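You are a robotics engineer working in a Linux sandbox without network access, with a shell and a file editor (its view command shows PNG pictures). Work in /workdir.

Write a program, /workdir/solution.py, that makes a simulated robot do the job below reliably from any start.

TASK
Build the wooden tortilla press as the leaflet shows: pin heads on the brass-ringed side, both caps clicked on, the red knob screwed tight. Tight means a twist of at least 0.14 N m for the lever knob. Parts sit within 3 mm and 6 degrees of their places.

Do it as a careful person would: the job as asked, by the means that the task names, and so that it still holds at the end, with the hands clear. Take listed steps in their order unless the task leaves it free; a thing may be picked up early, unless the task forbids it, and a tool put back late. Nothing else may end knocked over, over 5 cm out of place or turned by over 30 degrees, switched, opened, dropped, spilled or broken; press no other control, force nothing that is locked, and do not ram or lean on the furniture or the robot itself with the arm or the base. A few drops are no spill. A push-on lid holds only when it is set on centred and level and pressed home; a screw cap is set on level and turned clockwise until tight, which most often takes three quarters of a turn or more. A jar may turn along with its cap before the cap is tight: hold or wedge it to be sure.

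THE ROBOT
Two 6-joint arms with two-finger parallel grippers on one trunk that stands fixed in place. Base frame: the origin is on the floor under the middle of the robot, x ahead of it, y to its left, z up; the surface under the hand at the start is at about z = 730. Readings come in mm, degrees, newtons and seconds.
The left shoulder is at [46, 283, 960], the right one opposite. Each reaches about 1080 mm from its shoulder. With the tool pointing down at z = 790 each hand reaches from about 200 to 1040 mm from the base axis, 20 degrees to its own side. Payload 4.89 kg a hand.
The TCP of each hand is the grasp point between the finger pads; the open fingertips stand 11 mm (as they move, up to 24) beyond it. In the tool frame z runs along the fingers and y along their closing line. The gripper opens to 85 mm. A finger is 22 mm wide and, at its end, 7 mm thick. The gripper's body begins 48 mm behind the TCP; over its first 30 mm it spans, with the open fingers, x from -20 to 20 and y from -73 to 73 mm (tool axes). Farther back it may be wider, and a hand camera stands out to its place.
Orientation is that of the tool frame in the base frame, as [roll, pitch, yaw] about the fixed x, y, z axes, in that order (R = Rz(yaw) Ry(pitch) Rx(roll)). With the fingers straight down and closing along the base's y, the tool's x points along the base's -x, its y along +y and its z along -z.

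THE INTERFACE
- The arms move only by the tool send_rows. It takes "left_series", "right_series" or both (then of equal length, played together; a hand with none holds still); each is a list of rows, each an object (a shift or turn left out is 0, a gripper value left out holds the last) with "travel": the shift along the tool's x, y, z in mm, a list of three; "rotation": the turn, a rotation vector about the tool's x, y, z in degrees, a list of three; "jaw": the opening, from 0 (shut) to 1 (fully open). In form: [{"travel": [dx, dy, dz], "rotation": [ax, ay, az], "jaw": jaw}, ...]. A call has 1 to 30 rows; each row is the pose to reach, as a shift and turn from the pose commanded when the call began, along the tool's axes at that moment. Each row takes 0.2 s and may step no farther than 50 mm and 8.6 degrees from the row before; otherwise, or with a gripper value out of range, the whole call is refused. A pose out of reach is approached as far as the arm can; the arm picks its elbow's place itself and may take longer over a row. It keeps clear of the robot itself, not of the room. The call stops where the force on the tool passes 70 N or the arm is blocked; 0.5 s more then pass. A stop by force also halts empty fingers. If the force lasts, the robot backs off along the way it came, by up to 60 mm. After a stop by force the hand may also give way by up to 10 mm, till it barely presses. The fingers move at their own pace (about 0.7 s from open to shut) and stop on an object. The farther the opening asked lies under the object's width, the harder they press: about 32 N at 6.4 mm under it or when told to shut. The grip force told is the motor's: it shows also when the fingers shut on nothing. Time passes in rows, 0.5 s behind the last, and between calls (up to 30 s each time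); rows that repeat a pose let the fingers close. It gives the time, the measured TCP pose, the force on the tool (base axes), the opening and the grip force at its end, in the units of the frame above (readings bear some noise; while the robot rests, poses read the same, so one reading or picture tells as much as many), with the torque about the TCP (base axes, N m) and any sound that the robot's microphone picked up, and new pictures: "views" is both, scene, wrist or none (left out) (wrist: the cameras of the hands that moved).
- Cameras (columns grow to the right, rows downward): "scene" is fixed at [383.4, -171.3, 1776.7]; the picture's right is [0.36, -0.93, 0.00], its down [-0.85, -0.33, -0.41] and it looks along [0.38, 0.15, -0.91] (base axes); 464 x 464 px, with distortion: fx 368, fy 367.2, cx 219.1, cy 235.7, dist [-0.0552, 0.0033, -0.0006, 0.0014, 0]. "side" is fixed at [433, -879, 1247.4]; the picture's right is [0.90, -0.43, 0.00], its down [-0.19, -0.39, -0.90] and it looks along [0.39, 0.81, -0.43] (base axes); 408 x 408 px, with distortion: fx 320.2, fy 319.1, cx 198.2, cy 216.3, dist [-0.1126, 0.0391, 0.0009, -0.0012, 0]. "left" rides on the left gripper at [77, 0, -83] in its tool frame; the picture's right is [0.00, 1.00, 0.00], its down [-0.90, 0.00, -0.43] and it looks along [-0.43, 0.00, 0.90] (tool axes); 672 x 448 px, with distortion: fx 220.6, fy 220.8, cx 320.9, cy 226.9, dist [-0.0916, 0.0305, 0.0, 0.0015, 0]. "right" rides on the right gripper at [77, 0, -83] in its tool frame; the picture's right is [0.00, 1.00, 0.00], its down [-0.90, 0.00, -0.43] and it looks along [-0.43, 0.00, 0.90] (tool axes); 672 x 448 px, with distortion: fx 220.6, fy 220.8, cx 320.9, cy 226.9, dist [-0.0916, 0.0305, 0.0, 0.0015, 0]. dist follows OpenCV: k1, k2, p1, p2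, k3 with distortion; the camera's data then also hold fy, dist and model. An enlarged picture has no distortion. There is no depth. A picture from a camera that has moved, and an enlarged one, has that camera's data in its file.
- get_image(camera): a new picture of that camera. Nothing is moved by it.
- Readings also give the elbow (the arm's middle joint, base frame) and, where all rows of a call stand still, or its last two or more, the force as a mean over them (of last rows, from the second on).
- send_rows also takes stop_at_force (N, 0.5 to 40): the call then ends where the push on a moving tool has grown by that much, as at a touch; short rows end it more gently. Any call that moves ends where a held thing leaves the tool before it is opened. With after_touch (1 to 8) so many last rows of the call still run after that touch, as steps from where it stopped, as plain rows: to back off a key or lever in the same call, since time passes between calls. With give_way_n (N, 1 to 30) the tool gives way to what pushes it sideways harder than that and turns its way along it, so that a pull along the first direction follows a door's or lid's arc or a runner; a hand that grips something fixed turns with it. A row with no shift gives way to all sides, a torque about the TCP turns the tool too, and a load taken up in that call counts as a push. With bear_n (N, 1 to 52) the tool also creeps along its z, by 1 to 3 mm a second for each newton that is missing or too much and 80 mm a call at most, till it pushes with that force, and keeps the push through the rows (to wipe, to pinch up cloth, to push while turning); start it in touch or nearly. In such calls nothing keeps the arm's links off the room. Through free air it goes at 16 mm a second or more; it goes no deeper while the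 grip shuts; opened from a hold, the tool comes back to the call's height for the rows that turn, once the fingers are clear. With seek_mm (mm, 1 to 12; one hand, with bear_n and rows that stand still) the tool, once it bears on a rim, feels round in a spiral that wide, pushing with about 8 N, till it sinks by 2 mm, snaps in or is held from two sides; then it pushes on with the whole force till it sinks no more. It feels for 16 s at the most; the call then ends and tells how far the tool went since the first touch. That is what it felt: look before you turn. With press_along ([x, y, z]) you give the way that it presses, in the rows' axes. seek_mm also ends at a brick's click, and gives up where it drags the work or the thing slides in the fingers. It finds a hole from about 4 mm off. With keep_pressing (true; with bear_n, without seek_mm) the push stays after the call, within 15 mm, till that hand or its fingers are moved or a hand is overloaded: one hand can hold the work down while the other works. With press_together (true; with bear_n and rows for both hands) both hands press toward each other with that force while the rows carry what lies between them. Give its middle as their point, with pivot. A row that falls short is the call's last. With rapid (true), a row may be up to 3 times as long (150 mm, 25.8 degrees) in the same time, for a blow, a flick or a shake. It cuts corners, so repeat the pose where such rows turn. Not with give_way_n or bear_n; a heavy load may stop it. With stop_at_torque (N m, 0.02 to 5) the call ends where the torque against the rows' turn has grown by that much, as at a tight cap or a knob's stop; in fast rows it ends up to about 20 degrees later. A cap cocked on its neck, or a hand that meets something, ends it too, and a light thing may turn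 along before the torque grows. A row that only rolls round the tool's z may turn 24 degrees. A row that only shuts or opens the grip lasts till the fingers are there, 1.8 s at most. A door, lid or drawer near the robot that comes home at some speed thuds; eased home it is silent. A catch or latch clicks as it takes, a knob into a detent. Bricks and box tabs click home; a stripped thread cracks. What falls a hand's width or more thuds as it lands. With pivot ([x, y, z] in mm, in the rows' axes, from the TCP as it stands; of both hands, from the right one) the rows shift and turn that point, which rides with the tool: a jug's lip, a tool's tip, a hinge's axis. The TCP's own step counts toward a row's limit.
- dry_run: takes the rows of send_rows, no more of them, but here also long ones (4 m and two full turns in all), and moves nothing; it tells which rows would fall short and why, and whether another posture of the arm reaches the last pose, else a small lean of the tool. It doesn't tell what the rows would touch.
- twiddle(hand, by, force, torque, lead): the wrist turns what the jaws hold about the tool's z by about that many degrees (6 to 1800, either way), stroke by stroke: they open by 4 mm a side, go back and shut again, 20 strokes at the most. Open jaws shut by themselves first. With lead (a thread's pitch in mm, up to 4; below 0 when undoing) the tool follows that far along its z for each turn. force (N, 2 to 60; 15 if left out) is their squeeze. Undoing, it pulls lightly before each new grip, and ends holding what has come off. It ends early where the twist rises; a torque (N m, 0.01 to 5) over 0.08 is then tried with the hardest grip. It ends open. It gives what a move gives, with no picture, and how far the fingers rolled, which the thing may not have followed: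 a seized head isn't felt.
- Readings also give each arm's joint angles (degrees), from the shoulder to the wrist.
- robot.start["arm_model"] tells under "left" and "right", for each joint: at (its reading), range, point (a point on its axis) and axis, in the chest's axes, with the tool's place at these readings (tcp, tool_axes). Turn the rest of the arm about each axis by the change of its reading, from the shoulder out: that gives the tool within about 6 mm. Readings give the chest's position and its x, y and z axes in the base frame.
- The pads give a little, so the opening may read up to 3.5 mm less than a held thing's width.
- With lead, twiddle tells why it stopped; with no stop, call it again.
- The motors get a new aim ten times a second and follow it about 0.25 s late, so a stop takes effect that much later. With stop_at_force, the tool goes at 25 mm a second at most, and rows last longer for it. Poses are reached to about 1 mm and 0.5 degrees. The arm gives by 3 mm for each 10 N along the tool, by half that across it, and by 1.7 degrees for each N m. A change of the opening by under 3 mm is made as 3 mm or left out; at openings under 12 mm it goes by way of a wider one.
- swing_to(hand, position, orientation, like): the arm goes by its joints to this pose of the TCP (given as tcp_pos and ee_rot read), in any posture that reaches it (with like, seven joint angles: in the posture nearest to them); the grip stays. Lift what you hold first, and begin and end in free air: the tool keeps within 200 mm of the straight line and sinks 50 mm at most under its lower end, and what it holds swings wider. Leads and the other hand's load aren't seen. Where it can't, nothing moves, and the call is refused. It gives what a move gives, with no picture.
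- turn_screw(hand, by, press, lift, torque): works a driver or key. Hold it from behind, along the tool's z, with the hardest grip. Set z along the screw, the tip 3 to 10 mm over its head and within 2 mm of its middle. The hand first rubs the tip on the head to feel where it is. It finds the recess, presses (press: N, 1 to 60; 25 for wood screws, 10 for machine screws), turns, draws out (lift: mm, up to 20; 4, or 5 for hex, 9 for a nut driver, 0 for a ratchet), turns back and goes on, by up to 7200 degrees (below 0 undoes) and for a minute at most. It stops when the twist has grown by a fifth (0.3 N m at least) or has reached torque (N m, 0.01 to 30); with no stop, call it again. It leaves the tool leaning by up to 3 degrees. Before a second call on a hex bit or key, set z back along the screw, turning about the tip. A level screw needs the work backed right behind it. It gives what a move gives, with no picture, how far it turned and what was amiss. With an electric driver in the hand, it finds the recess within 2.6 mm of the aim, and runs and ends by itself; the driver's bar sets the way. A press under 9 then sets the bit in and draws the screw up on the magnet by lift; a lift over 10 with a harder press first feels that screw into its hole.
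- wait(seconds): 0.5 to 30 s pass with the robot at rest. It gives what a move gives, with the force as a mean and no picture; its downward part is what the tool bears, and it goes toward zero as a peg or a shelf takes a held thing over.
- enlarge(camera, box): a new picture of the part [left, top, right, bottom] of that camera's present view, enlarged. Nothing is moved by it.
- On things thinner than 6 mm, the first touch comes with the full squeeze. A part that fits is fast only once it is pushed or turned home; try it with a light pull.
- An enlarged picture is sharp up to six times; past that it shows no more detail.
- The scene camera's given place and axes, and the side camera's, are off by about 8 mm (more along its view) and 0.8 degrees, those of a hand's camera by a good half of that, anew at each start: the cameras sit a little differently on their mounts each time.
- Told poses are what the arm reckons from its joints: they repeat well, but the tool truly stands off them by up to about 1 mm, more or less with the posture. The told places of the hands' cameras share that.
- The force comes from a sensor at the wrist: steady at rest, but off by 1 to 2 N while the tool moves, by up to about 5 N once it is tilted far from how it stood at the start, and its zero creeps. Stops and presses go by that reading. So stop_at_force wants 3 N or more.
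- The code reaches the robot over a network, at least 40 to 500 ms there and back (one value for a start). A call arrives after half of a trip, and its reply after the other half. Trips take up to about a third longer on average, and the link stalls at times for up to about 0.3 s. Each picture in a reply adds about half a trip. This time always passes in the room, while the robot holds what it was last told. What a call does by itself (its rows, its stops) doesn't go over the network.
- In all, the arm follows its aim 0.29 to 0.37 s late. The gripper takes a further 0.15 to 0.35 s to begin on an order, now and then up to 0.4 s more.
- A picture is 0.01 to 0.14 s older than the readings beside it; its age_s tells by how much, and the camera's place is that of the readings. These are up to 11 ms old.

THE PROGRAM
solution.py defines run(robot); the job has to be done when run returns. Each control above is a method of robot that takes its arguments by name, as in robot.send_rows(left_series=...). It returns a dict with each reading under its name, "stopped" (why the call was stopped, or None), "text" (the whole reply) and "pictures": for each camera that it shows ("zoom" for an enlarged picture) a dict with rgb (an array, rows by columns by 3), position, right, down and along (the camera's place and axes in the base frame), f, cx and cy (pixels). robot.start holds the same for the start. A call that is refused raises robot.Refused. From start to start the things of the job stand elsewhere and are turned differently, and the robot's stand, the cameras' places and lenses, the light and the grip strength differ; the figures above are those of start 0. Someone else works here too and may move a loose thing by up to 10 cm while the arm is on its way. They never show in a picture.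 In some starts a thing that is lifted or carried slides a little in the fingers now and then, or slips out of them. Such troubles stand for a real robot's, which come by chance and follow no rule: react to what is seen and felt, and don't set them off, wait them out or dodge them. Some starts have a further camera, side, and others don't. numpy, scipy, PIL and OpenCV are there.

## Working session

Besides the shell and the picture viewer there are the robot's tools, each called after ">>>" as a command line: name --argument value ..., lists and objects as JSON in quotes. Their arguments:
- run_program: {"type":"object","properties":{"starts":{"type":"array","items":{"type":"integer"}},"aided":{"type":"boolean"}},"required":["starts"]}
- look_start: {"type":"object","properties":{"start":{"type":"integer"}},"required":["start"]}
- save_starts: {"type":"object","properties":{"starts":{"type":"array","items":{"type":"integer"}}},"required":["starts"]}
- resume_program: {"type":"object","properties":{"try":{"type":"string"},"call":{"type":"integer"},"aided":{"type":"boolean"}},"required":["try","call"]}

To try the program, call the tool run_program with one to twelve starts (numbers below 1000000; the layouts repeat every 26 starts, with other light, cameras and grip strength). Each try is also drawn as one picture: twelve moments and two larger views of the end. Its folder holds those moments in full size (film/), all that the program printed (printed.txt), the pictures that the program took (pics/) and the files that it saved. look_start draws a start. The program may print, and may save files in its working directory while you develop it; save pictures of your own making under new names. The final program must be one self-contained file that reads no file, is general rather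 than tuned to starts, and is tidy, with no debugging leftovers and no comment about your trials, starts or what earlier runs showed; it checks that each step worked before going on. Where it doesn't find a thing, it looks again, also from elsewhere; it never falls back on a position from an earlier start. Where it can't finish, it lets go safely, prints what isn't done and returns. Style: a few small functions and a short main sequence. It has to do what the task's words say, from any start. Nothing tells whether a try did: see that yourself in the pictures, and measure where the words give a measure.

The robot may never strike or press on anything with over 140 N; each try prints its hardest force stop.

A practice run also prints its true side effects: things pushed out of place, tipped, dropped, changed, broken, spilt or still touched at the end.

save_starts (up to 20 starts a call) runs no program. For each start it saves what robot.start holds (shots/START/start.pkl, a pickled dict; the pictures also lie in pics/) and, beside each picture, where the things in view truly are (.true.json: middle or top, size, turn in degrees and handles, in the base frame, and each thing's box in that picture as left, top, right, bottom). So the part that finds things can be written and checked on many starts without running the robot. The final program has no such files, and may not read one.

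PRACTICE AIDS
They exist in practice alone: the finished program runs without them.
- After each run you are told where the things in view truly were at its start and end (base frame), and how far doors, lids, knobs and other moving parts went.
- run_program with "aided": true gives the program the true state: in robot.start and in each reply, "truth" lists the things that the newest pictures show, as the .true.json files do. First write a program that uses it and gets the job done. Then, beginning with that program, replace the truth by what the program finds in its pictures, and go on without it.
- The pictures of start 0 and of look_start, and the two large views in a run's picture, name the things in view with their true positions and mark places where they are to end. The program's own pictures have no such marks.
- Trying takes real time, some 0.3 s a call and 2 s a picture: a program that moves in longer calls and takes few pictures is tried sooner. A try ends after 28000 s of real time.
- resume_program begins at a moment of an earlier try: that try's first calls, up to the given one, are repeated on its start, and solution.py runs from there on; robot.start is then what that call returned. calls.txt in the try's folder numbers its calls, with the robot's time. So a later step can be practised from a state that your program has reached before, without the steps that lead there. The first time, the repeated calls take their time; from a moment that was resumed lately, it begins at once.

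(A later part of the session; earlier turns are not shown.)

View /workdir/v/maps.png

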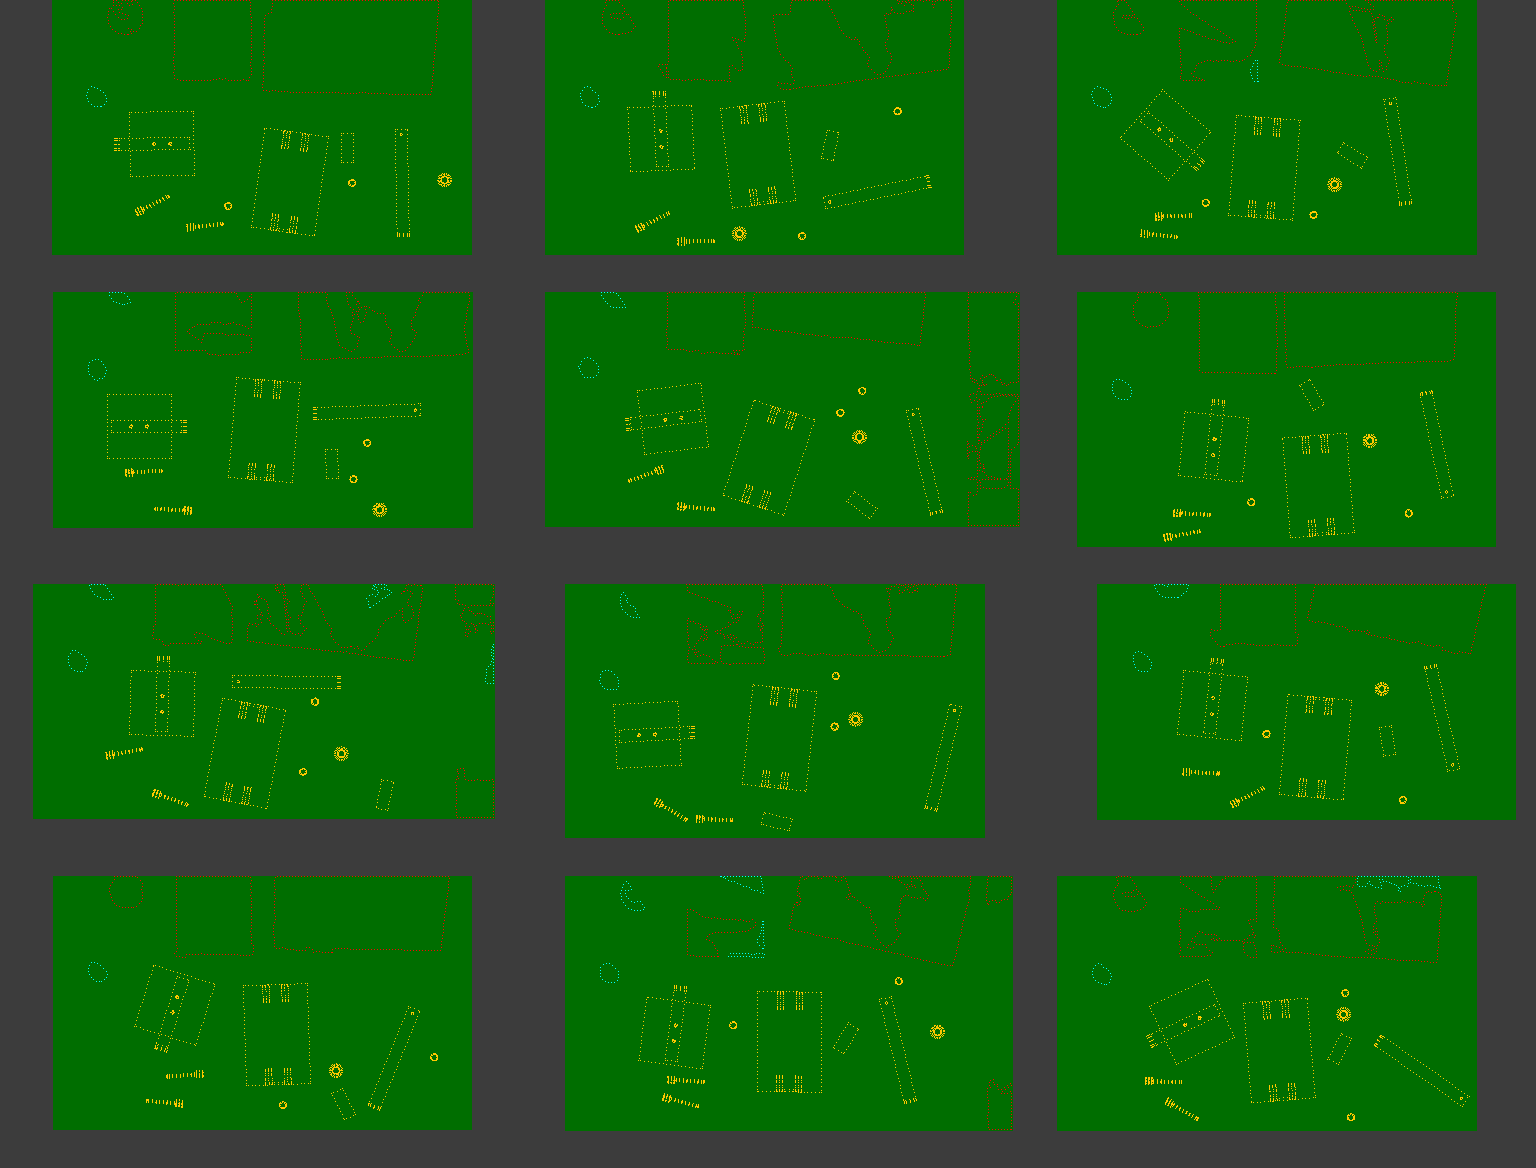

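View /workdir/v/a.png

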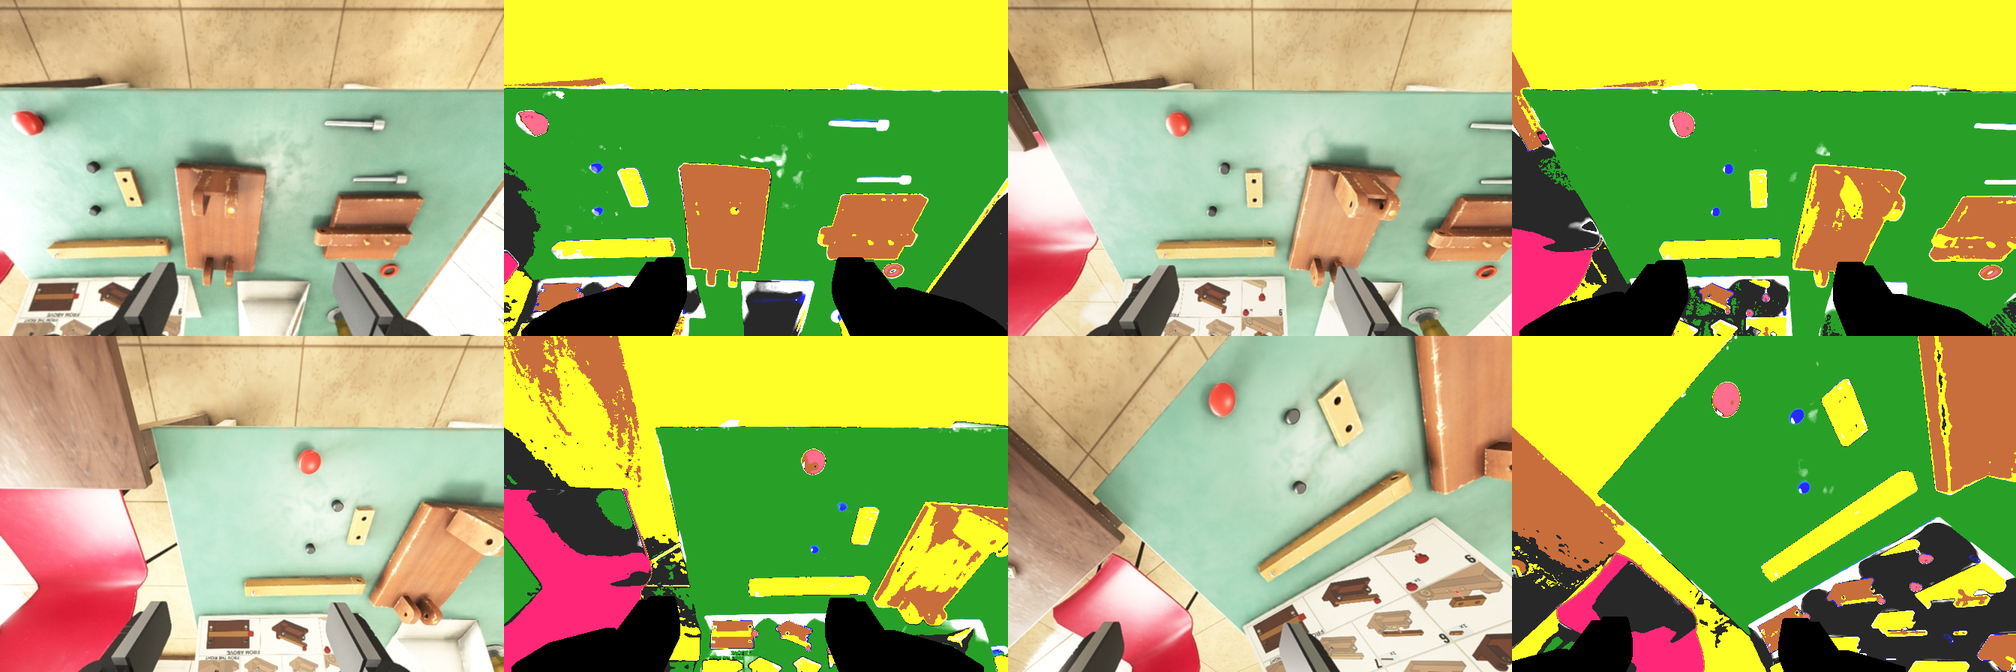

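```bash
cd /workdir && ls && cat build.sh && wc -l src/*.py dev_common.py exp/*.py && cat src/00_head.py src/10_shapes.py src/12_gripper.py
```

```text
build.sh
dev_common.py
exp
mont.py
pics
runs
shots
solution.py
src
start0
v
#!/bin/bash
# usage: build.sh [dev files...]
cd /workdir; python - "$@" <<'P'
import glob,sys
s='\n\n'.join(open(f).read().strip('\n')+'\n' for f in sorted(glob.glob('src/*.py')))
for f in sys.argv[1:]: s+='\n'+open(f).read()
open('solution.py','w').write(s); compile(s,'solution.py','exec'); print(s.count('\n'),'lines')
P
    83 src/00_head.py
   116 src/10_shapes.py
    28 src/12_gripper.py
   129 src/15_parts.py
   129 src/20_vision.py
   112 src/30_arm.py
   188 src/40_plan.py
    61 src/42_measure.py
   137 src/45_find.py
    57 src/70_job.py
    54 dev_common.py
    10 exp/c1.py
    34 exp/e1.py
    44 exp/e2.py
    12 exp/e3.py
     9 exp/f1.py
    61 exp/f2.py
    61 exp/f3.py
    63 exp/f4.py
    30 exp/fake.py
    84 exp/fit0.py
    17 exp/g1.py
    18 exp/g2.py
    13 exp/lay.py
    90 exp/lib0.py
     5 exp/load.py
    37 exp/m1.py
    10 exp/m2.py
    22 exp/models0.py
    25 exp/models1.py
    12 exp/mont.py
    16 exp/o1.py
    27 exp/r1.py
     8 exp/t1.py
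     9 exp/t2.py
    11 exp/t3.py
     6 exp/t4.py
    24 exp/t5.py
    13 exp/t6.py
     9 exp/t7.py
    27 exp/t8.py
    13 exp/t9.py
  1914 total
"""Assemble the wooden tortilla press in the leaflet's order.

The hand cameras are calibrated on the fingers, the parts are found by colour and measured by
fitting their edges, and every grasp and path is checked for reach and clearance.
Units are mm, degrees and newtons; poses are 4 x 4 matrices in the robot's base frame.
"""
from collections import namedtuple
from functools import lru_cache
from itertools import product
from operator import itemgetter

import cv2
import numpy as np
from scipy.ndimage import gaussian_filter1d
from scipy.spatial import ConvexHull
from scipy.spatial.transform import Rotation

X, Y, Z = np.eye(3)
TABLE = 730.0
SIDES = {"left": 1, "right": -1}
first = itemgetter(0)


class Trouble(Exception):
    """A step did not go as planned."""


# ---------------------------------------------------------------- poses

def unit(v):
    return np.asarray(v, float) / np.linalg.norm(v)


def pose(position=(0, 0, 0), rotation=np.eye(3)):
    T = np.eye(4)
    T[:3, :3], T[:3, 3] = rotation, position
    return T


def turn(axis, degrees):
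    return pose(rotation=Rotation.from_rotvec(unit(axis) * np.radians(degrees)).as_matrix())


def flat(x, y, yaw=0.0, z=TABLE):
    return pose((x, y, z)) @ turn(Z, yaw)


def tool(azimuth, tilt=0.0, lean=0.0):
    """The tool pointing down with its camera toward the azimuth; a tilt lifts the camera."""
    return turn(Z, azimuth) @ turn(X, 180 + lean) @ turn(Y, tilt)


def inv(T):
    return pose(-T[:3, :3].T @ T[:3, 3], T[:3, :3].T)


def at(T, points):
    return np.asarray(points, float) @ T[:3, :3].T + T[:3, 3]


def shifted(T, shift):
    return pose(T[:3, 3] + shift, T[:3, :3])


def nudge(v):
    """The pose of a shift and a rotation vector, six numbers."""
    return pose(v[:3], Rotation.from_rotvec(v[3:], degrees=True).as_matrix())


def twist(T):
    return np.r_[T[:3, 3], Rotation.from_matrix(T[:3, :3]).as_rotvec(degrees=True)]


def heading(v):
    return np.degrees(np.arctan2(v[1], v[0]))


def gap(A, B):
    """The distance and the angle between two poses."""
    v = twist(inv(A) @ B)
    return np.linalg.norm(v[:3]), np.linalg.norm(v[3:])


# ---------------------------------------------------------------- shapes

class Solid:
    """A convex body. An edge is its two ends and the normals of its two faces."""

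    def __init__(self, points, rounding=0.0):
        points = np.array(points, float)
        hull = ConvexHull(points)
        normals = hull.equations[:, :3]
        self.corners, self.rounding = points[hull.vertices], rounding
        self.planes = np.unique(hull.equations.round(6), axis=0)
        self.edges = np.array([[*points[np.delete(hull.simplices[i], k)], normals[i], normals[j]]
                               for i, others in enumerate(hull.neighbors) for k, j in enumerate(others)
                               if j > i and normals[i] @ normals[j] < 0.99999])
        self.centre = (points.min(0) + points.max(0)) / 2
        self.radius = np.linalg.norm(points - self.centre, axis=1).max()


def box(xs, ys, zs, rounding=0.0):
    return Solid(list(product(xs, ys, zs)), rounding)


def slab(xs, ys, zs, radii, rounding=0.0):
    """A box whose four edges along x have radii: bottom near, bottom far, top far, top near."""
    outline = []
    for k, r in enumerate(radii):
        y, z = ys[0] + r if k in (0, 3) else ys[1] - r, zs[0] + r if k < 2 else zs[1] - r
        outline += [(y + r * np.cos(a), z + r * np.sin(a))
                    for a in np.radians(180 + 90 * k + np.linspace(0, 90, 6 if r else 1))]
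    return Solid([(x, y, z) for x in xs for y, z in outline], rounding)


def lathe(profile, centre=(0, 0, 0), sides=24):
    angles = np.arange(sides) * 2 * np.pi / sides
    return Solid(np.add([(r * np.cos(a), r * np.sin(a), z) for r, z in profile for a in angles], centre))


def circle(centre, normal, radius):
    """The edges of a circle drawn on a face."""
    u = np.cross(normal, Y)
    angles = np.linspace(0, 2 * np.pi, 21)[:, None]
    rim = centre + radius * (np.cos(angles) * u + np.sin(angles) * np.cross(normal, u))
    return np.array([[a, b, normal, normal] for a, b in zip(rim, rim[1:])])


def spread(counts):
    """For edges that get so many points each: every point's edge, and how far along it lies."""
    index = np.repeat(np.arange(len(counts)), counts)
    return index, (np.arange(len(index)) - np.repeat(np.cumsum(counts) - counts, counts) + 0.5) / counts[index]


class Shape:
    """Convex solids, with circles drawn on them."""

    def __init__(self, solids, circles=()):
        self.solids = solids
        self.edges = np.vstack([s.edges for s in solids] + list(circles))
        self.rounding = np.concatenate([np.full(len(s.edges), s.rounding) for s in solids]
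                                       + [np.zeros(len(c)) for c in circles])
        self.bend = (self.edges[:, 2] * self.edges[:, 3]).sum(1)
        self.lengths = np.linalg.norm(self.edges[:, 1] - self.edges[:, 0], axis=1)
        self.corners = np.vstack([s.corners for s in solids])
        self.centre = (self.corners.min(0) + self.corners.max(0)) / 2
        self.radius = np.linalg.norm(self.corners - self.centre, axis=1).max()
        index, along = spread((self.lengths // 9).astype(int))
        skin = np.vstack([self.corners, self.edges[index, 0]
                          + along[:, None] * (self.edges[index, 1] - self.edges[index, 0])])
        self.skin = skin[np.unique((skin / 3).round(), axis=0, return_index=True)[1]]

    def outline(self, eye, step):
        """Points on the contours, creases and circles that face the eye, their directions and weights."""
        a, b, n1, n2 = self.edges.transpose(1, 0, 2)
        ray = (eye - a) / np.linalg.norm(eye - a, axis=1)[:, None]
        f1, f2, drawn = (ray * n1).sum(1), (ray * n2).sum(1), self.bend > 0.99999
        contour = f1 * f2 < 0
        crease = ((self.bend < 0.6) | drawn) & (np.minimum(f1, f2) > 0.2)
        out = np.where(contour[:, None], n1 * abs(f2)[:, None] + n2 * abs(f1)[:, None], n1 + n2)
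        inset = out / np.linalg.norm(out, axis=1)[:, None] - (n1 + n2) / (1 + self.bend)[:, None]
        counts = np.ceil(self.lengths / step).astype(int) * (contour | crease)
        i, along = spread(counts)
        points = a[i] + (b - a)[i] * along[:, None] + inset[i] * self.rounding[i, None]
        weights = self.lengths[i] / counts[i] / step * np.where(contour | drawn, 1.0, 0.4)[i]
        lift = (n1 * 1.5 * drawn[:, None] - inset * self.rounding[:, None])[i]
        return points, (b - a)[i] / self.lengths[i, None], weights, points + lift

    def hides(self, eye, points):
        """Which points the shape hides from the eye."""
        rays = eye - points
        far = np.linalg.norm(rays, axis=1)
        rays, hidden = rays / far[:, None], np.zeros(len(points), bool)
        for solid in self.solids:
            near = ~hidden & (np.linalg.norm(np.cross(solid.centre - points, rays), axis=1) < solid.radius)
            if near.any():
                rate = rays[near] @ solid.planes[:, :3].T + 1e-9
                cross = -(points[near] @ solid.planes[:, :3].T + solid.planes[:, 3] + 0.05) / rate
                hidden[near] = (np.where(rate < 0, cross, 0.2).max(1).clip(0.2)
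                                < np.minimum(np.where(rate > 0, cross, 1e9).min(1), far[near]))
        return hidden

    def distance(self, points, limit):
        """How near the nearest of the points is, up to the limit; below zero inside."""
        for solid in self.solids:
            near = points[((points - solid.centre) ** 2).sum(1) < (solid.radius + max(limit, 0)) ** 2]
            if len(near):
                limit = min(limit, (near @ solid.planes[:, :3].T + solid.planes[:, 3]).max(1).min())
        return limit


def apart(a, A, b, B, limit):
    """The clearance between the shapes a and b at the poses A and B, up to the limit."""
    if np.linalg.norm(at(A, a.centre) - at(B, b.centre)) > a.radius + b.radius + limit:
        return limit
    T = inv(B) @ A
    return a.distance(at(inv(T), b.skin), b.distance(at(T, a.skin), limit))


def fingertip(opening):
    """How far the fingertips stand beyond the TCP."""
    return np.sqrt(57.15 ** 2 - (opening / 2 - 4.9) ** 2) - 32.0


@lru_cache(None)
def pad(side, opening):
    tip, arc = fingertip(opening), np.radians(np.linspace(0, 90, 5))
    outline = [(6.2 + 4.8 * np.cos(a), tip - 4.8 + 4.8 * np.sin(a)) for a in arc] + [(11, tip - 37.3)]
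    return Solid([(s * x, side * (opening / 2 + y), z) for s in (-1, 1) for x, z in outline for y in (0.2, 6.7)])


@lru_cache(None)
def gripper(opening):
    """The palm, the fingers and their links in the tool frame."""
    tip, half = fingertip(opening), opening / 2
    knuckle = np.interp(opening, (0, 85), (62, 70)), np.interp(opening, (0, 85), (-58, -84))
    solids = [Solid([(x, s * y, z) for x in (-20, 20) for s in (-1, 1) for y, z in ((21, -47), (41, -75), (41, -100))])]
    for s in (-1, 1):
        links = [(19.5, half + 1, tip - 39), (19.5, half + 8, tip - 34), (14, half + 29, tip - 36),
                 (14, half + 33, tip - 44), (14, *knuckle), (14, knuckle[0] - 8, knuckle[1] - 9), (19.5, 6, -75)]
        solids += [pad(s, opening), box((-7.5, 7.5), (s * (half + 6), s * (half + 13.5)), (tip - 38, tip - 2)),
                   Solid([(k * x, s * y, z) for x, y, z in links for k in (-1, 1)])]
    return Shape(solids)


WRIST = Shape([lathe([(41, -100), (41, -290)], sides=12), box((-58, -20), (-18, 18), (-120, -80)),
               Solid([(x, y, z) for x, z in ((35, -127), (97, -104), (86, -75), (60, -87)) for y in (-18, 18)])])
```

```bash
cd /workdir && cat src/15_parts.py src/20_vision.py
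```

```text
# ---------------------------------------------------------------- the parts
# A part's x runs along the hinge pins, away from the brass; it goes to its seat along its -z.

LOW, TALL = (105, 63), (-105, 103)
SPARE = 16
ROUGH = 5.0


class Kind:
    """A shape, the grips on it, the turns that leave it as it is, and the ways it rests on the table."""

    def __init__(self, shape, grips, spins, rests):
        self.shape, self.grips, self.spins, self.rests = shape, grips, spins, rests


class Grip:
    """A pose of the tool on a part, with the pads' ends over a point and down to its height.
    A grip that costs ROUGH or more only serves to shift the part."""

    def __init__(self, orientation, width, point, cost):
        T = orientation @ pose((0, 0, 11 - fingertip(width)))
        low = min(at(T, pad(s, w).corners)[:, 2].min() for s in (-1, 1) for w in (width, width + SPARE))
        self.pose, self.width, self.cost = shifted(T, np.subtract(point, low * Z)), width, cost


def bar_grips(width, places, floor, azimuths=(90, -90), extra=0.0):
    return [Grip(tool(azimuth, tilt, lean), width, (0, y, floor),
                 extra + abs(tilt) / 20 + (ROUGH + abs(lean) / 5 if lean or y != places[0] else 0))
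            for y in places for azimuth in azimuths
            for tilt, lean in [(t, 0) for t in (0, 15, -15, 30, -30, 45)] + [(0, k) for k in (12, -12, 24, -24)]]


def round_grips(width, floor, choices):
    """Grips on a round part, each by its tilt, its distance from the axis and its cost."""
    return [Grip(tool(0, tilt), width, (-np.sign(tilt) * aside, 0, floor), cost) for tilt, aside, cost in choices]


def bores(half, y, z):
    return [circle((s * (half - 1.1), y, z), s * X, 4.4) for s in (-1, 1)]


def spins(count):
    return [turn(Z, 360 * k / count) for k in range(count)]


UPRIGHT = np.eye(4)
BASE = Kind(
    Shape([box((-80, 80), (-125, 125), (0, 28), 2.8), box((-15.8, 15.8), (-125, -119), (28, 89))]
          + [slab((s * 15.8, s * 31.6), ys, (28, top), (0, 0, 16, 16), 0.8)
             for s in (-1, 1) for ys, top in (((-125, -85), 121), ((81.3, 125), 81))],
          [c for y, z in (LOW, TALL) for c in bores(31.6, y, z) + [circle((-32.2, y, z), -X, 14)]]),
    [Grip(tool(azimuth, tilt), 63, (0, y, z - 8), abs(tilt) / 20)
     for y, z in (LOW, TALL) for azimuth in (90, -90) for tilt in (0, 20, -20)],
    spins(1), [UPRIGHT])
LID = Kind(
    Shape([box((-80, 80), (-80, 80), (0, 22), 2.8), slab((-15.1, 15.1), (-70, 118), (22, 48.2), (0, 12, 12, 0), 1.5)]
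          + [lathe([(4, 48), (4, 57.7), (3, 58.7)], (0, y, 0), 12) for y in (19, -21)], bores(15.1, 105, 35)),
    bar_grips(30, (5, -50, 60), 25), spins(1), [UPRIGHT])
BLOCK = Kind(
    Shape([box((-15, 15), (-36, 36), (0, 14.1), 1.1)], [circle((0, y, 13), Z, 4.4) for y in (-20, 20)]),
    bar_grips(30, (0,), 2, (90,)) + bar_grips(69, (0,), 2, (0,), ROUGH), spins(2), [UPRIGHT])
LEVER = Kind(
    Shape([slab((-15.1, 15.1), (-118.2, 150), (0, 26.3), (7, 0, 0, 7), 1.4),
           lathe([(2.9, 26), (2.9, 37.8)], (0, 137.1, 0), 12)], bores(15.1, -105, 13.2)),
    bar_grips(30, (16, -20, 50), 3), spins(1), [UPRIGHT])
PIN = Kind(
    Shape([lathe([(9, 0), (9, 15), (8, 16)]), lathe([(2.5, -75), (4, -73.5), (4, 0)], sides=16)]),
    round_grips(18, 1.5, [(60, 6, 0), (68, 5.5, 1), (80, 4.5, ROUGH), (105, 5, ROUGH), (-75, 5, ROUGH),
                          (-60, 6, ROUGH)]),
    spins(24), [pose((0, 0, 9)) @ turn(Y, 86.1)])
CAP = Kind(
    Shape([lathe([(9, 0), (9, 15), (7, 17)])]),
    round_grips(18, 2, [(45, 0, 0), (38, 0, 1), (60, 6, 3), (0, 0, ROUGH), (25, 0, ROUGH), (-25, 0, ROUGH)]),
    spins(24), [UPRIGHT])
KNOB = Kind(
    Shape([lathe([(10.2, 0), (10.2, 9.5)]), lathe([(10.2, 9.5), (17, 13), (17, 26), (14.3, 28.6), (8, 30.7)])]),
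    round_grips(34, 12, [(0, 0, 0), (20, 0, ROUGH), (40, 0, ROUGH), (-25, 0, ROUGH)]),
    spins(24), [UPRIGHT])


class Body:
    """Something whose pose is estimated."""

    def __init__(self, shape, where):
        self.shape, self.pose = shape, where


class Part:
    """A part of the press. Its seat is a pose on its host, and its last run to it begins so far above.
    It rides with its carrier: a hand, its host, or nothing."""

    def __init__(self, name, kind, host=None, seat=None, run=0.0):
        self.name, self.kind, self.shape, self.host, self.seat, self.run = name, kind, kind.shape, host, seat, run
        self.carrier = self.offset = None

    @property
    def pose(self):
        if self.carrier is None:
            return self.offset
        return None if self.carrier.pose is None else self.carrier.pose @ self.offset

    @pose.setter
    def pose(self, T):
        self.offset = T if self.carrier is None else inv(self.carrier.pose) @ T

    def ride(self, carrier):
        self.carrier, self.pose = carrier, self.pose

    @property
    def loose(self):
        return self.carrier is None and self.host is not None

    @property
    def home(self):
        """Where the part belongs, with its host as it stands or as it will."""
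        return (self.host.home if self.host.loose else self.host.pose) @ self.seat


def kit():
    """The parts in the leaflet's order."""
    base = Part("base", BASE)
    lid = Part("lid", LID, base, pose((0, 0, 28)), 105)
    block = Part("block", BLOCK, lid, pose((0, -1, 48)), 25)
    lever = Part("lever", LEVER, base, pose((0, 0, 90)), 45)
    knob = Part("knob", KNOB, lever, pose((0, 137.1, 26)), 30)
    low, tall = ([Part(f"{name} pin", PIN, base, pose((-32.2, *hinge)) @ turn(Y, -90), 84),
                  Part(f"{name} cap", CAP, base, pose((32, *hinge)) @ turn(Y, 90), 22)]
                 for name, hinge in (("lid", LOW), ("lever", TALL)))
    return [base, lid, *low, block, lever, *tall, knob]
# ---------------------------------------------------------------- pictures

CAMERA = pose((77, 0, -83)) @ turn(Y, -25.5) @ turn(Z, 90)
PICTURE = np.array([672, 448])
TRIALS = np.random.default_rng(0).uniform(-2, 2, (5000, 6))

Probe = namedtuple("Probe", "points slopes weights scale offsets strength places")


def lens(points, picture):
    """The pixels of points given in a camera's axes."""
    x, y = (points[:, :2] / points[:, 2:].clip(1)).T
    k1, k2, p1, p2, _ = picture.get("dist", [0] * 5)
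    r2 = np.minimum(x * x + y * y, 9)
    k = 1 + k1 * r2 + k2 * r2 * r2
    return np.c_[(x * k + 2 * p1 * x * y + p2 * (r2 + 2 * x * x)) * picture["f"] + picture["cx"],
                 (y * k + p1 * (r2 + 2 * y * y) + 2 * p2 * x * y) * picture.get("fy", picture["f"]) + picture["cy"]]


def sample(image, pixels, border=cv2.BORDER_REPLICATE):
    return cv2.remap(image, pixels.astype(np.float32), None, cv2.INTER_LINEAR, borderMode=border)


class View:
    """A picture of a hand camera, with the tool's pose and the gripper that is in the way."""

    def __init__(self, picture, mount, opening):
        axes = np.c_[picture["right"], picture["down"], picture["along"]]
        self.tool = pose(picture["position"], Rotation.from_matrix(axes).as_matrix()) @ inv(CAMERA)
        self.picture, self.mount = picture, mount
        self.gripper = Body(gripper(round(opening)), self.tool)
        self.logs = np.log(cv2.GaussianBlur(picture["rgb"].astype(np.float32), (0, 0), 0.7) + 20)
        light = self.logs.mean(2, keepdims=True)
        self.contrast = 2 * (self.logs - light) + 0.7 * light

    @property
    def camera(self):
        return self.tool @ self.mount.pose

    def pixels(self, points):
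        return lens(at(inv(self.camera), points), self.picture)

    def shows(self, points, bodies):
        """Which points are in the picture and hidden by none of the bodies."""
        pixels, eye = self.pixels(points), self.camera[:3, 3]
        seen = ((pixels > 3) & (pixels < PICTURE - 4)).all(1)
        for body in bodies:
            back = inv(body.pose)
            seen[seen] = ~body.shape.hides(at(back, eye), at(back, points[seen]))
        return seen

    def edges(self, pixels, normals, reach):
        """Along each normal: the steps taken, the strength of an edge at each (0 to 1) and its exact place."""
        step = 0.5 if reach < 10 else 1.0
        offsets = step * np.arange(-(reach // step) - 4, reach // step + 5)
        across = pixels[:, None] + offsets[:, None] * normals[:, None]
        aside = (normals[:, ::-1] * (2, -2))[:, None]
        profile = sum(sample(self.contrast, across + k * aside) for k in (-1, 0, 1)) / 3
        slope = np.linalg.norm(gaussian_filter1d(profile, 1, axis=1, order=1), axis=2) / step
        before, here, after = slope[:, :-2], slope[:, 1:-1], slope[:, 2:]
        fraction = (before - after) / np.minimum(2 * (before - 2 * here + after), -1e-9)
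        return (offsets[1:-1], (here > before) * (here >= after) * here / (here + 0.05),
                offsets[1:-1] + step * fraction.clip(-1, 1))

    def probe(self, body, others, reach):
        """The edges within reach (mm) of points on a body's outline; None where it is out of sight.
        The slopes tell how a shift of a point moves it toward them; the scale is in pixels per mm."""
        eye = at(inv(body.pose), self.camera[:3, 3])
        scale = self.picture["f"] / max(np.linalg.norm(body.shape.centre - eye), 0.8 * body.shape.radius)
        points, ways, weights, lifted = body.shape.outline(eye, 6 / scale)
        seen = self.shows(at(body.pose, lifted), [body, *others])
        if seen.sum() < 4:
            return None
        points, ways = at(body.pose, points[seen]), ways[seen] @ body.pose[:3, :3].T
        pixels = self.pixels(points)
        slopes = np.stack([self.pixels(points + 0.1 * axis) - pixels for axis in (X, Y, Z)], 2) / 0.1
        tangents = (slopes @ ways[..., None])[..., 0]
        lengths = np.linalg.norm(tangents, axis=1) + 1e-9
        normals = tangents[:, ::-1] * (1, -1) / lengths[:, None]
        offsets, strength, places = self.edges(pixels, normals, max(2.5, reach * scale))
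        return Probe(points, (normals[:, None] @ slopes)[:, 0] / scale, weights[seen] * np.minimum(1, lengths / scale),
                     scale, offsets / scale, strength, places / scale)


def probes(sights, mover, frame, reach):
    """The probe of each sight, and how a nudge of the mover in the frame shifts its points."""
    for view, body, others in sights:
        probe = view.probe(body, others, reach)
        if probe:
            sign, axes = (1, frame) if mover is body else (-1, view.tool @ frame)
            local = probe.slopes @ axes[:3, :3]
            yield probe, sign * np.c_[local, np.radians(np.cross(at(inv(axes), probe.points), local))]


def scan(sights, mover, frame, trials):
    """The trial nudge that puts most of the outline near edges."""
    scores = np.zeros(len(trials))
    for probe, rows in probes(sights, mover, frame, 2 + 1.5 * abs(trials).max()):
        step = probe.offsets[1] - probe.offsets[0]
        slack = np.hypot(0.06 * abs(trials).max(), 1 / probe.scale) / step
        near = np.max([np.roll(probe.strength, k, 1) * np.exp(-0.5 * (k / slack) ** 2)
                       for k in range(-int(2 * slack), int(2 * slack) + 1)], 0)
        index = ((trials @ rows.T - probe.offsets[0]) / step).round().astype(int).clip(0, len(probe.offsets) - 1)
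        scores += near[np.arange(len(rows)), index] @ probe.weights
    return trials[scores.argmax()]


def adjust(sights, mover, frame, tolerances):
    """Fit the pose of a body, or of a camera's mount, to the edges in pictures.

    A sight is a view, a body and the bodies that may hide it. The tolerances are three shifts and
    three turns in the frame. Gives the share of the outline that lies on edges in the end.
    """
    start, prior = mover.pose, np.array(tolerances, float) ** -2
    change, support = scan(sights, mover, frame, TRIALS * tolerances), 0.0
    for reach in (1.5, 1.2, 1, 0.7, 0.5, 0.5):
        mover.pose = frame @ nudge(change) @ inv(frame) @ start
        normal, push, hits, total = np.diag(prior), -prior * change, 0.0, 1e-9
        for probe, rows in probes(sights, mover, frame, 2.5 * reach):
            width = max(reach, 1 / probe.scale)
            best = np.arange(len(rows)), (probe.strength * np.exp(-(probe.offsets / width) ** 2 / 4)).argmax(1)
            misses, strength = probe.places[best], probe.strength[best]
            trust = probe.weights * strength / (1 + (misses / 0.6 / width) ** 2) / (0.12 + (1.2 / probe.scale) ** 2)
            normal, push = normal + rows.T @ (rows * trust[:, None]), push + rows.T @ (trust * misses)
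            hits += probe.weights @ ((strength > 0.25) & (abs(misses) < 0.25 + 0.9 / probe.scale))
            total += probe.weights.sum()
        change, support = change + np.linalg.solve(normal, push), hits / total
    mover.pose = frame @ nudge(change) @ inv(frame) @ start
    return support
```

```bash
cd /workdir && cat src/30_arm.py src/40_plan.py
```

```text
# ---------------------------------------------------------------- arms

SHOULDER = np.array([60.0, 420.0, 960.0])
UPPER_ARM, FOREARM, OFFSET, WRIST_LINK, TOOL_LENGTH = 425.0, 392.0, 134.0, 100.0, 242.0
MIRROR = np.diag([1.0, -1.0, 1.0, 1.0])


def cross(a, b):
    return np.array([a[1] * b[2] - a[2] * b[1], a[2] * b[0] - a[0] * b[2], a[0] * b[1] - a[1] * b[0]])


def joints(side, T):
    """The six joint angles that put the tool at a pose, or None."""
    T = T if side == "left" else MIRROR @ T @ MIRROR
    x, z = T[:3, 0], T[:3, 2]
    wrist = T[:3, 3] - TOOL_LENGTH * z - SHOULDER
    swing = np.arctan2(wrist[1], wrist[0]) + np.arcsin(min(1, OFFSET / np.hypot(*wrist[:2])))
    ahead = np.array([np.cos(swing), np.sin(swing), 0])
    across = cross(Z, ahead)
    link = unit(cross(z, across) + 1e-9)
    out, up = (wrist - WRIST_LINK * link) @ ahead, wrist[2] - WRIST_LINK * link[2]
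    cosine = (out ** 2 + up ** 2 - UPPER_ARM ** 2 - FOREARM ** 2) / (2 * UPPER_ARM * FOREARM)
    if abs(cosine) > 1:
        return None
    elbow = np.arccos(cosine)
    shoulder = np.arctan2(out, up) - np.arctan2(FOREARM * np.sin(elbow), UPPER_ARM + FOREARM * cosine)
    return np.degrees([swing, shoulder, elbow, np.arctan2(link @ ahead, link[2]), np.arcsin(z @ across),
                       np.arctan2(cross(link, x) @ z, -link @ x)])


def reached(side, angles):
    """The tool's pose at these joint angles."""
    swing, shoulder, elbow, pitch, bend, roll = np.radians(angles)
    ahead = np.array([np.cos(swing), np.sin(swing), 0])
    across = cross(Z, ahead)
    upper, fore, link = (np.sin(a) * ahead + np.cos(a) * Z for a in (shoulder, shoulder + elbow, pitch))
    z = np.sin(bend) * across + np.cos(bend) * cross(across, link)
    x = np.sin(roll) * cross(z, link) - np.cos(roll) * link
    wrist = SHOULDER + UPPER_ARM * upper + FOREARM * fore - OFFSET * across + WRIST_LINK * link
    T = pose(wrist + TOOL_LENGTH * z, np.c_[x, cross(z, x), z])
    return T if side == "left" else MIRROR @ T @ MIRROR


def strain(side, T):
    """How awkward a pose is for the arm; infinite where it is out of reach."""
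    angles = joints(side, T) if T[2, 2] < -0.5 else None
    if angles is None or angles[2] < 18 or abs(angles[5]) > 168:
        return np.inf
    return (max(0, 48 - angles[2]) / 15) ** 2 + (max(0, abs(angles[5]) - 120) / 30) ** 2 + (T[2, 1] / 0.3) ** 2


def line(A, B, step=25.0):
    """Poses along the straight way from A to B."""
    distance, angle = gap(A, B)
    count = int(max(distance / step, angle / 5)) + 1
    return [A @ nudge(twist(inv(A) @ B) * k / count) for k in range(1, count + 1)]


class Hand:
    """An arm with its gripper and camera, and the part that it holds."""

    def __init__(self, robot, side):
        self.robot, self.side, self.mount = robot, side, Body(None, CAMERA)
        self.part = None
        self.read(robot.start)

    def read(self, reply, aim=None):
        """Take in a reply. The pose aimed at is kept where it was reached, as it bears no noise."""
        told = pose(reply[f"{self.side}_tcp_pos"],
                    Rotation.from_euler("xyz", reply[f"{self.side}_ee_rot"], degrees=True).as_matrix())
        self.pose = told if aim is None or reply["stopped"] or max(gap(told, aim)) > 2 else aim
        self.opening = float(np.clip(reply[f"{self.side}_grip_width"], 0, 85))
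        self.force = np.array(reply[f"{self.side}_force"])
        return reply

    def rows(self, path, opening=None):
        jaw = {} if opening is None else {"jaw": min(1.0, opening / 85)}
        steps = [twist(inv(self.pose) @ T) for T in path]
        return {f"{self.side}_series": [{"travel": v[:3].tolist(), "rotation": v[3:].tolist(), **jaw} for v in steps]}

    def follow(self, path, opening=None, **options):
        """Go through the poses. Tells why the hand stopped short, if it did."""
        for i in range(0, len(path), 30):
            reply = self.read(self.robot.send_rows(**self.rows(path[i:i + 30], opening), **options), path[:i + 30][-1])
            if reply["stopped"]:
                return reply["stopped"]
        return None

    def move(self, goal, step=25.0, **options):
        return self.follow(line(self.pose, goal, step), **options)

    def bring(self, goal, step=25.0, **options):
        """Move the held part straight to a pose."""
        return self.move(goal @ inv(self.part.offset), step, **options)

    def jaws(self, opening):
        self.follow([self.pose] * 3, opening)

    def look(self, points=None):
        """A picture, enlarged to what holds the points."""
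        if points is None:
            picture = self.robot.get_image(camera=self.side)["pictures"][self.side]
        else:
            pixels = lens(at(inv(self.pose @ self.mount.pose), points), self.robot.start["pictures"][self.side])
            low, high = pixels.min(0).clip(0, PICTURE), pixels.max(0).clip(0, PICTURE)
            half = PICTURE / 2 * np.clip(1.15 * ((high - low) / PICTURE).max(), 1 / 6, 0.7)
            middle = np.clip((low + high) / 2, half, PICTURE - half)
            frame = np.r_[middle - half, middle + half].round().astype(int).tolist()
            picture = self.robot.enlarge(camera=self.side, box=frame)["pictures"]["zoom"]
        view = View(picture, self.mount, self.opening)
        self.pose = view.tool
        return view
# ---------------------------------------------------------------- planning

MARGIN = 12.0


class Cell:
    """The robot and what it knows of the table."""

    def __init__(self, robot):
        self.robot, self.parts = robot, kit()
        self.hands = [Hand(robot, side) for side in SIDES]
        self.base = self.parts[0]
        self.clutter, self.edge, self.top = np.zeros((0, 3)), None, None

    def other(self, hand):
        return self.hands[hand is self.hands[0]]

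    def bodies(self, *left_out):
        """The parts whose places are known."""
        return [part for part in self.parts if part.pose is not None and part not in left_out]

    def able(self, part):
        """The hands that can fit a part: pins come from the brass side, caps from the other."""
        brass = self.hands[int(self.base.pose[1, 0] > 0)]
        return [brass] if part.kind is PIN else [self.other(brass)] if part.kind is CAP else self.hands

    def clearance(self, shapes, bodies, limit=MARGIN):
        """How near the posed shapes come to the bodies or to other things on the table."""
        for shape, T in shapes:
            for body in bodies:
                limit = apart(shape, T, body.shape, body.pose, limit)
            near = self.clutter[(abs(self.clutter - at(T, shape.centre)) < shape.radius + limit).all(1)]
            limit = shape.distance(at(inv(T), near), limit)
        return limit


def tool_shapes(T, opening):
    return [(gripper(round(opening)), T), (WRIST, T)]


def lowest(shapes):
    return min(at(T, shape.corners)[:, 2].min() for shape, T in shapes) - TABLE


def hover(part):
    """The way up from a grip to where the camera takes in the part."""
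    return min(40 + part.shape.radius / 2, 105) * Z


def reach_cost(hand, T, way):
    return max(strain(hand.side, shifted(T, shift)) for shift in (0, way, way * (1, 1, 0) + max(way[2], 110) * Z))


def stances(cell, holds, poses, way, bodies):
    """For each hand and grip that work on a part at one of the poses: the cost, and that pose.
    The hand comes and goes along the way."""
    found = {}
    for hand, grip in holds:
        best = np.inf
        for cost, i in sorted((reach_cost(hand, P @ grip.pose, way), i) for i, P in enumerate(poses)):
            if cost >= best:
                break
            T, wide = poses[i] @ grip.pose, grip.width + SPARE
            if lowest(tool_shapes(T, wide)[:1]) < 1 or lowest([(WRIST, T)]) < 8:
                continue
            room = cell.clearance([s for k in (0, 0.3, 0.6, 1) for s in tool_shapes(shifted(T, k * way), wide)], bodies)
            cost += 0.03 * (MARGIN - room) ** 2 if room > 1 else np.inf
            if cost < best:
                best, found[hand, grip] = cost, (cost + grip.cost / 2, poses[i])
    return found


def picks(cell, part, where, holds):
    return stances(cell, holds, [where @ spin for spin in part.kind.spins], hover(part), cell.bodies(part))


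def seat_options(cell, part):
    """The holds that may take a part to its seat, its poses there and the way back from it."""
    holds = list(product(cell.able(part), [grip for grip in part.kind.grips if grip.cost < ROUGH]))
    return holds, [part.home @ spin for spin in part.kind.spins], part.run * part.home[:3, 2]


Plan = namedtuple("Plan", "cost hand grip source goal")


def best_plan(sources, goals):
    """The cheapest hold that works at both ends, or None."""
    return min((Plan(sources[hold][0] + goals[hold][0], *hold, sources[hold][1], goals[hold][1])
                for hold in sources if hold in goals), key=lambda plan: plan.cost, default=None)


def relay_plan(cell, part, goals, keep_free=()):
    """A plan that shifts a part to a free spot from which it can go to its seat."""
    sources = picks(cell, part, part.pose, product(cell.hands, part.kind.grips))
    sources = dict(sorted(sources.items(), key=lambda item: item[1][0])[:12])
    spots = [flat(x, y, yaw) @ rest for x in np.arange(cell.edge + 60, 960, 35) for y in range(-420, 301, 35)
             for yaw in range(0, 360, 360 if len(part.kind.spins) > 2 and part.kind is not PIN else 30)
             for rest in part.kind.rests]
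    plans = []
    for spot in sorted(spots, key=lambda T: gap(T, part.pose)[0]):
        if (at(spot, part.shape.corners)[:, 0].min() > cell.edge + 25
                and cell.clearance([(part.shape, spot)], [*cell.bodies(part), *keep_free], 40) >= 40):
            onward = best_plan(picks(cell, part, spot, goals), goals)
            plan = onward and best_plan(sources, picks(cell, part, spot, sources))
            if plan:
                plans.append(plan._replace(cost=plan.cost + onward.cost + gap(spot, part.pose)[0] / 100))
            if len(plans) > 20:
                break
    if not plans:
        raise Trouble(f"no grip on the {part.name} is in reach")
    return min(plans, key=lambda plan: plan.cost)


def sweep(start, goal):
    """The room that the base needs to slide from one pose to another."""
    return [Body(BASE.shape, T) for T in line(start, goal, 15)] if max(gap(start, goal)) > 1 else []


def in_the_way(cell, bodies):
    return [part for part in cell.parts if part.loose
            and any(apart(part.shape, part.pose, body.shape, body.pose, 22) < 22 for body in bodies)]


def building_cost(cell, limit):
    """How awkward all the fitting is with the base where it stands; it stops counting at the limit."""
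    total = 0.0
    for part in cell.parts[:0:-1]:
        holds, poses, way = seat_options(cell, part)
        total += min(reach_cost(hand, T @ grip.pose, way) + grip.cost / 2 for hand, grip in holds for T in poses)
        if total > limit:
            break
    return total


def building_site(cell):
    """The pose of the base that best trades an easy reach against the work of sliding it there."""
    base, start = cell.base, cell.base.pose
    best = (np.inf, start)
    moves = product(range(-160, 81, 20), range(-120, 121, 30), range(-24, 25, 12))
    for cost, x, y, yaw in sorted((np.hypot(np.hypot(x, y), 2 * yaw) / 40 + bool(x or y or yaw), x, y, yaw)
                                  for x, y, yaw in moves):
        base.pose = shifted(start @ turn(Z, yaw), (x, y, 0))
        ends = at(base.pose, [(0, -125, 0), (0, 137, 0)])[:, 0] - cell.edge
        if cost < best[0] and ends[0] > -20 and ends[1] > 15 and cell.clearance([(base.shape, base.pose)], []) >= MARGIN:
            cost += building_cost(cell, best[0] - cost)
            if cost < best[0]:
                best = min(best, (cost + 2 * len(in_the_way(cell, sweep(start, base.pose))), base.pose),
                           key=lambda option: option[0])
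    base.pose = start
    return best[1]


def route(cell, hand, goal, opening, level):
    """Poses up to a level, across and down to the goal; None if that is too tight or out of reach."""
    def shapes(T):
        return tool_shapes(T, opening) + ([(hand.part.shape, T @ hand.part.offset)] if hand.part else [])

    def raised(T):
        return shifted(T, max(0, level - lowest(shapes(T))) * Z)

    ends = [joints(hand.side, raised(T)) for T in (hand.pose, goal)]
    if ends[0] is None or ends[1] is None:
        return None
    count = int(max(gap(hand.pose, goal)[0] / 25, abs(ends[1] - ends[0]).sum() / 8)) + 1
    across = [raised(reached(hand.side, angles)) for angles in np.linspace(*ends, count + 1)]
    path = [T for A, B in zip([hand.pose] + across, across + [goal]) if max(gap(A, B)) > 0.01 for T in line(A, B, 35)]
    other = cell.other(hand)
    bodies = cell.bodies(hand.part) + [Body(*posed) for posed in tool_shapes(other.pose, other.opening)]
    needed = min(cell.clearance(shapes(T), bodies) for T in (hand.pose, goal)) - 1
    if all(joints(hand.side, T) is not None and cell.clearance(shapes(T), bodies) >= needed for T in path):
        return path
    return None


def travel(cell, hand, goal, opening=None):
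    """Take the hand to a pose by a clear way: a load low over the table, an empty hand above everything."""
    for level in (25, 50, 80, 110, 145, 180, 230) if hand.part else (160, 130, 100, 70, 40, 200, 260):
        path = route(cell, hand, goal, hand.opening if opening is None else opening, level)
        if path is not None:
            stopped = hand.follow(path, opening)
            if stopped:
                raise Trouble(f"the {hand.side} hand was stopped on its way: {stopped}")
            return
    raise Trouble(f"no clear way for the {hand.side} hand")


def park(cell, hand):
    travel(cell, hand, pose((500, 430 * SIDES[hand.side], 1020)) @ tool(180))
```

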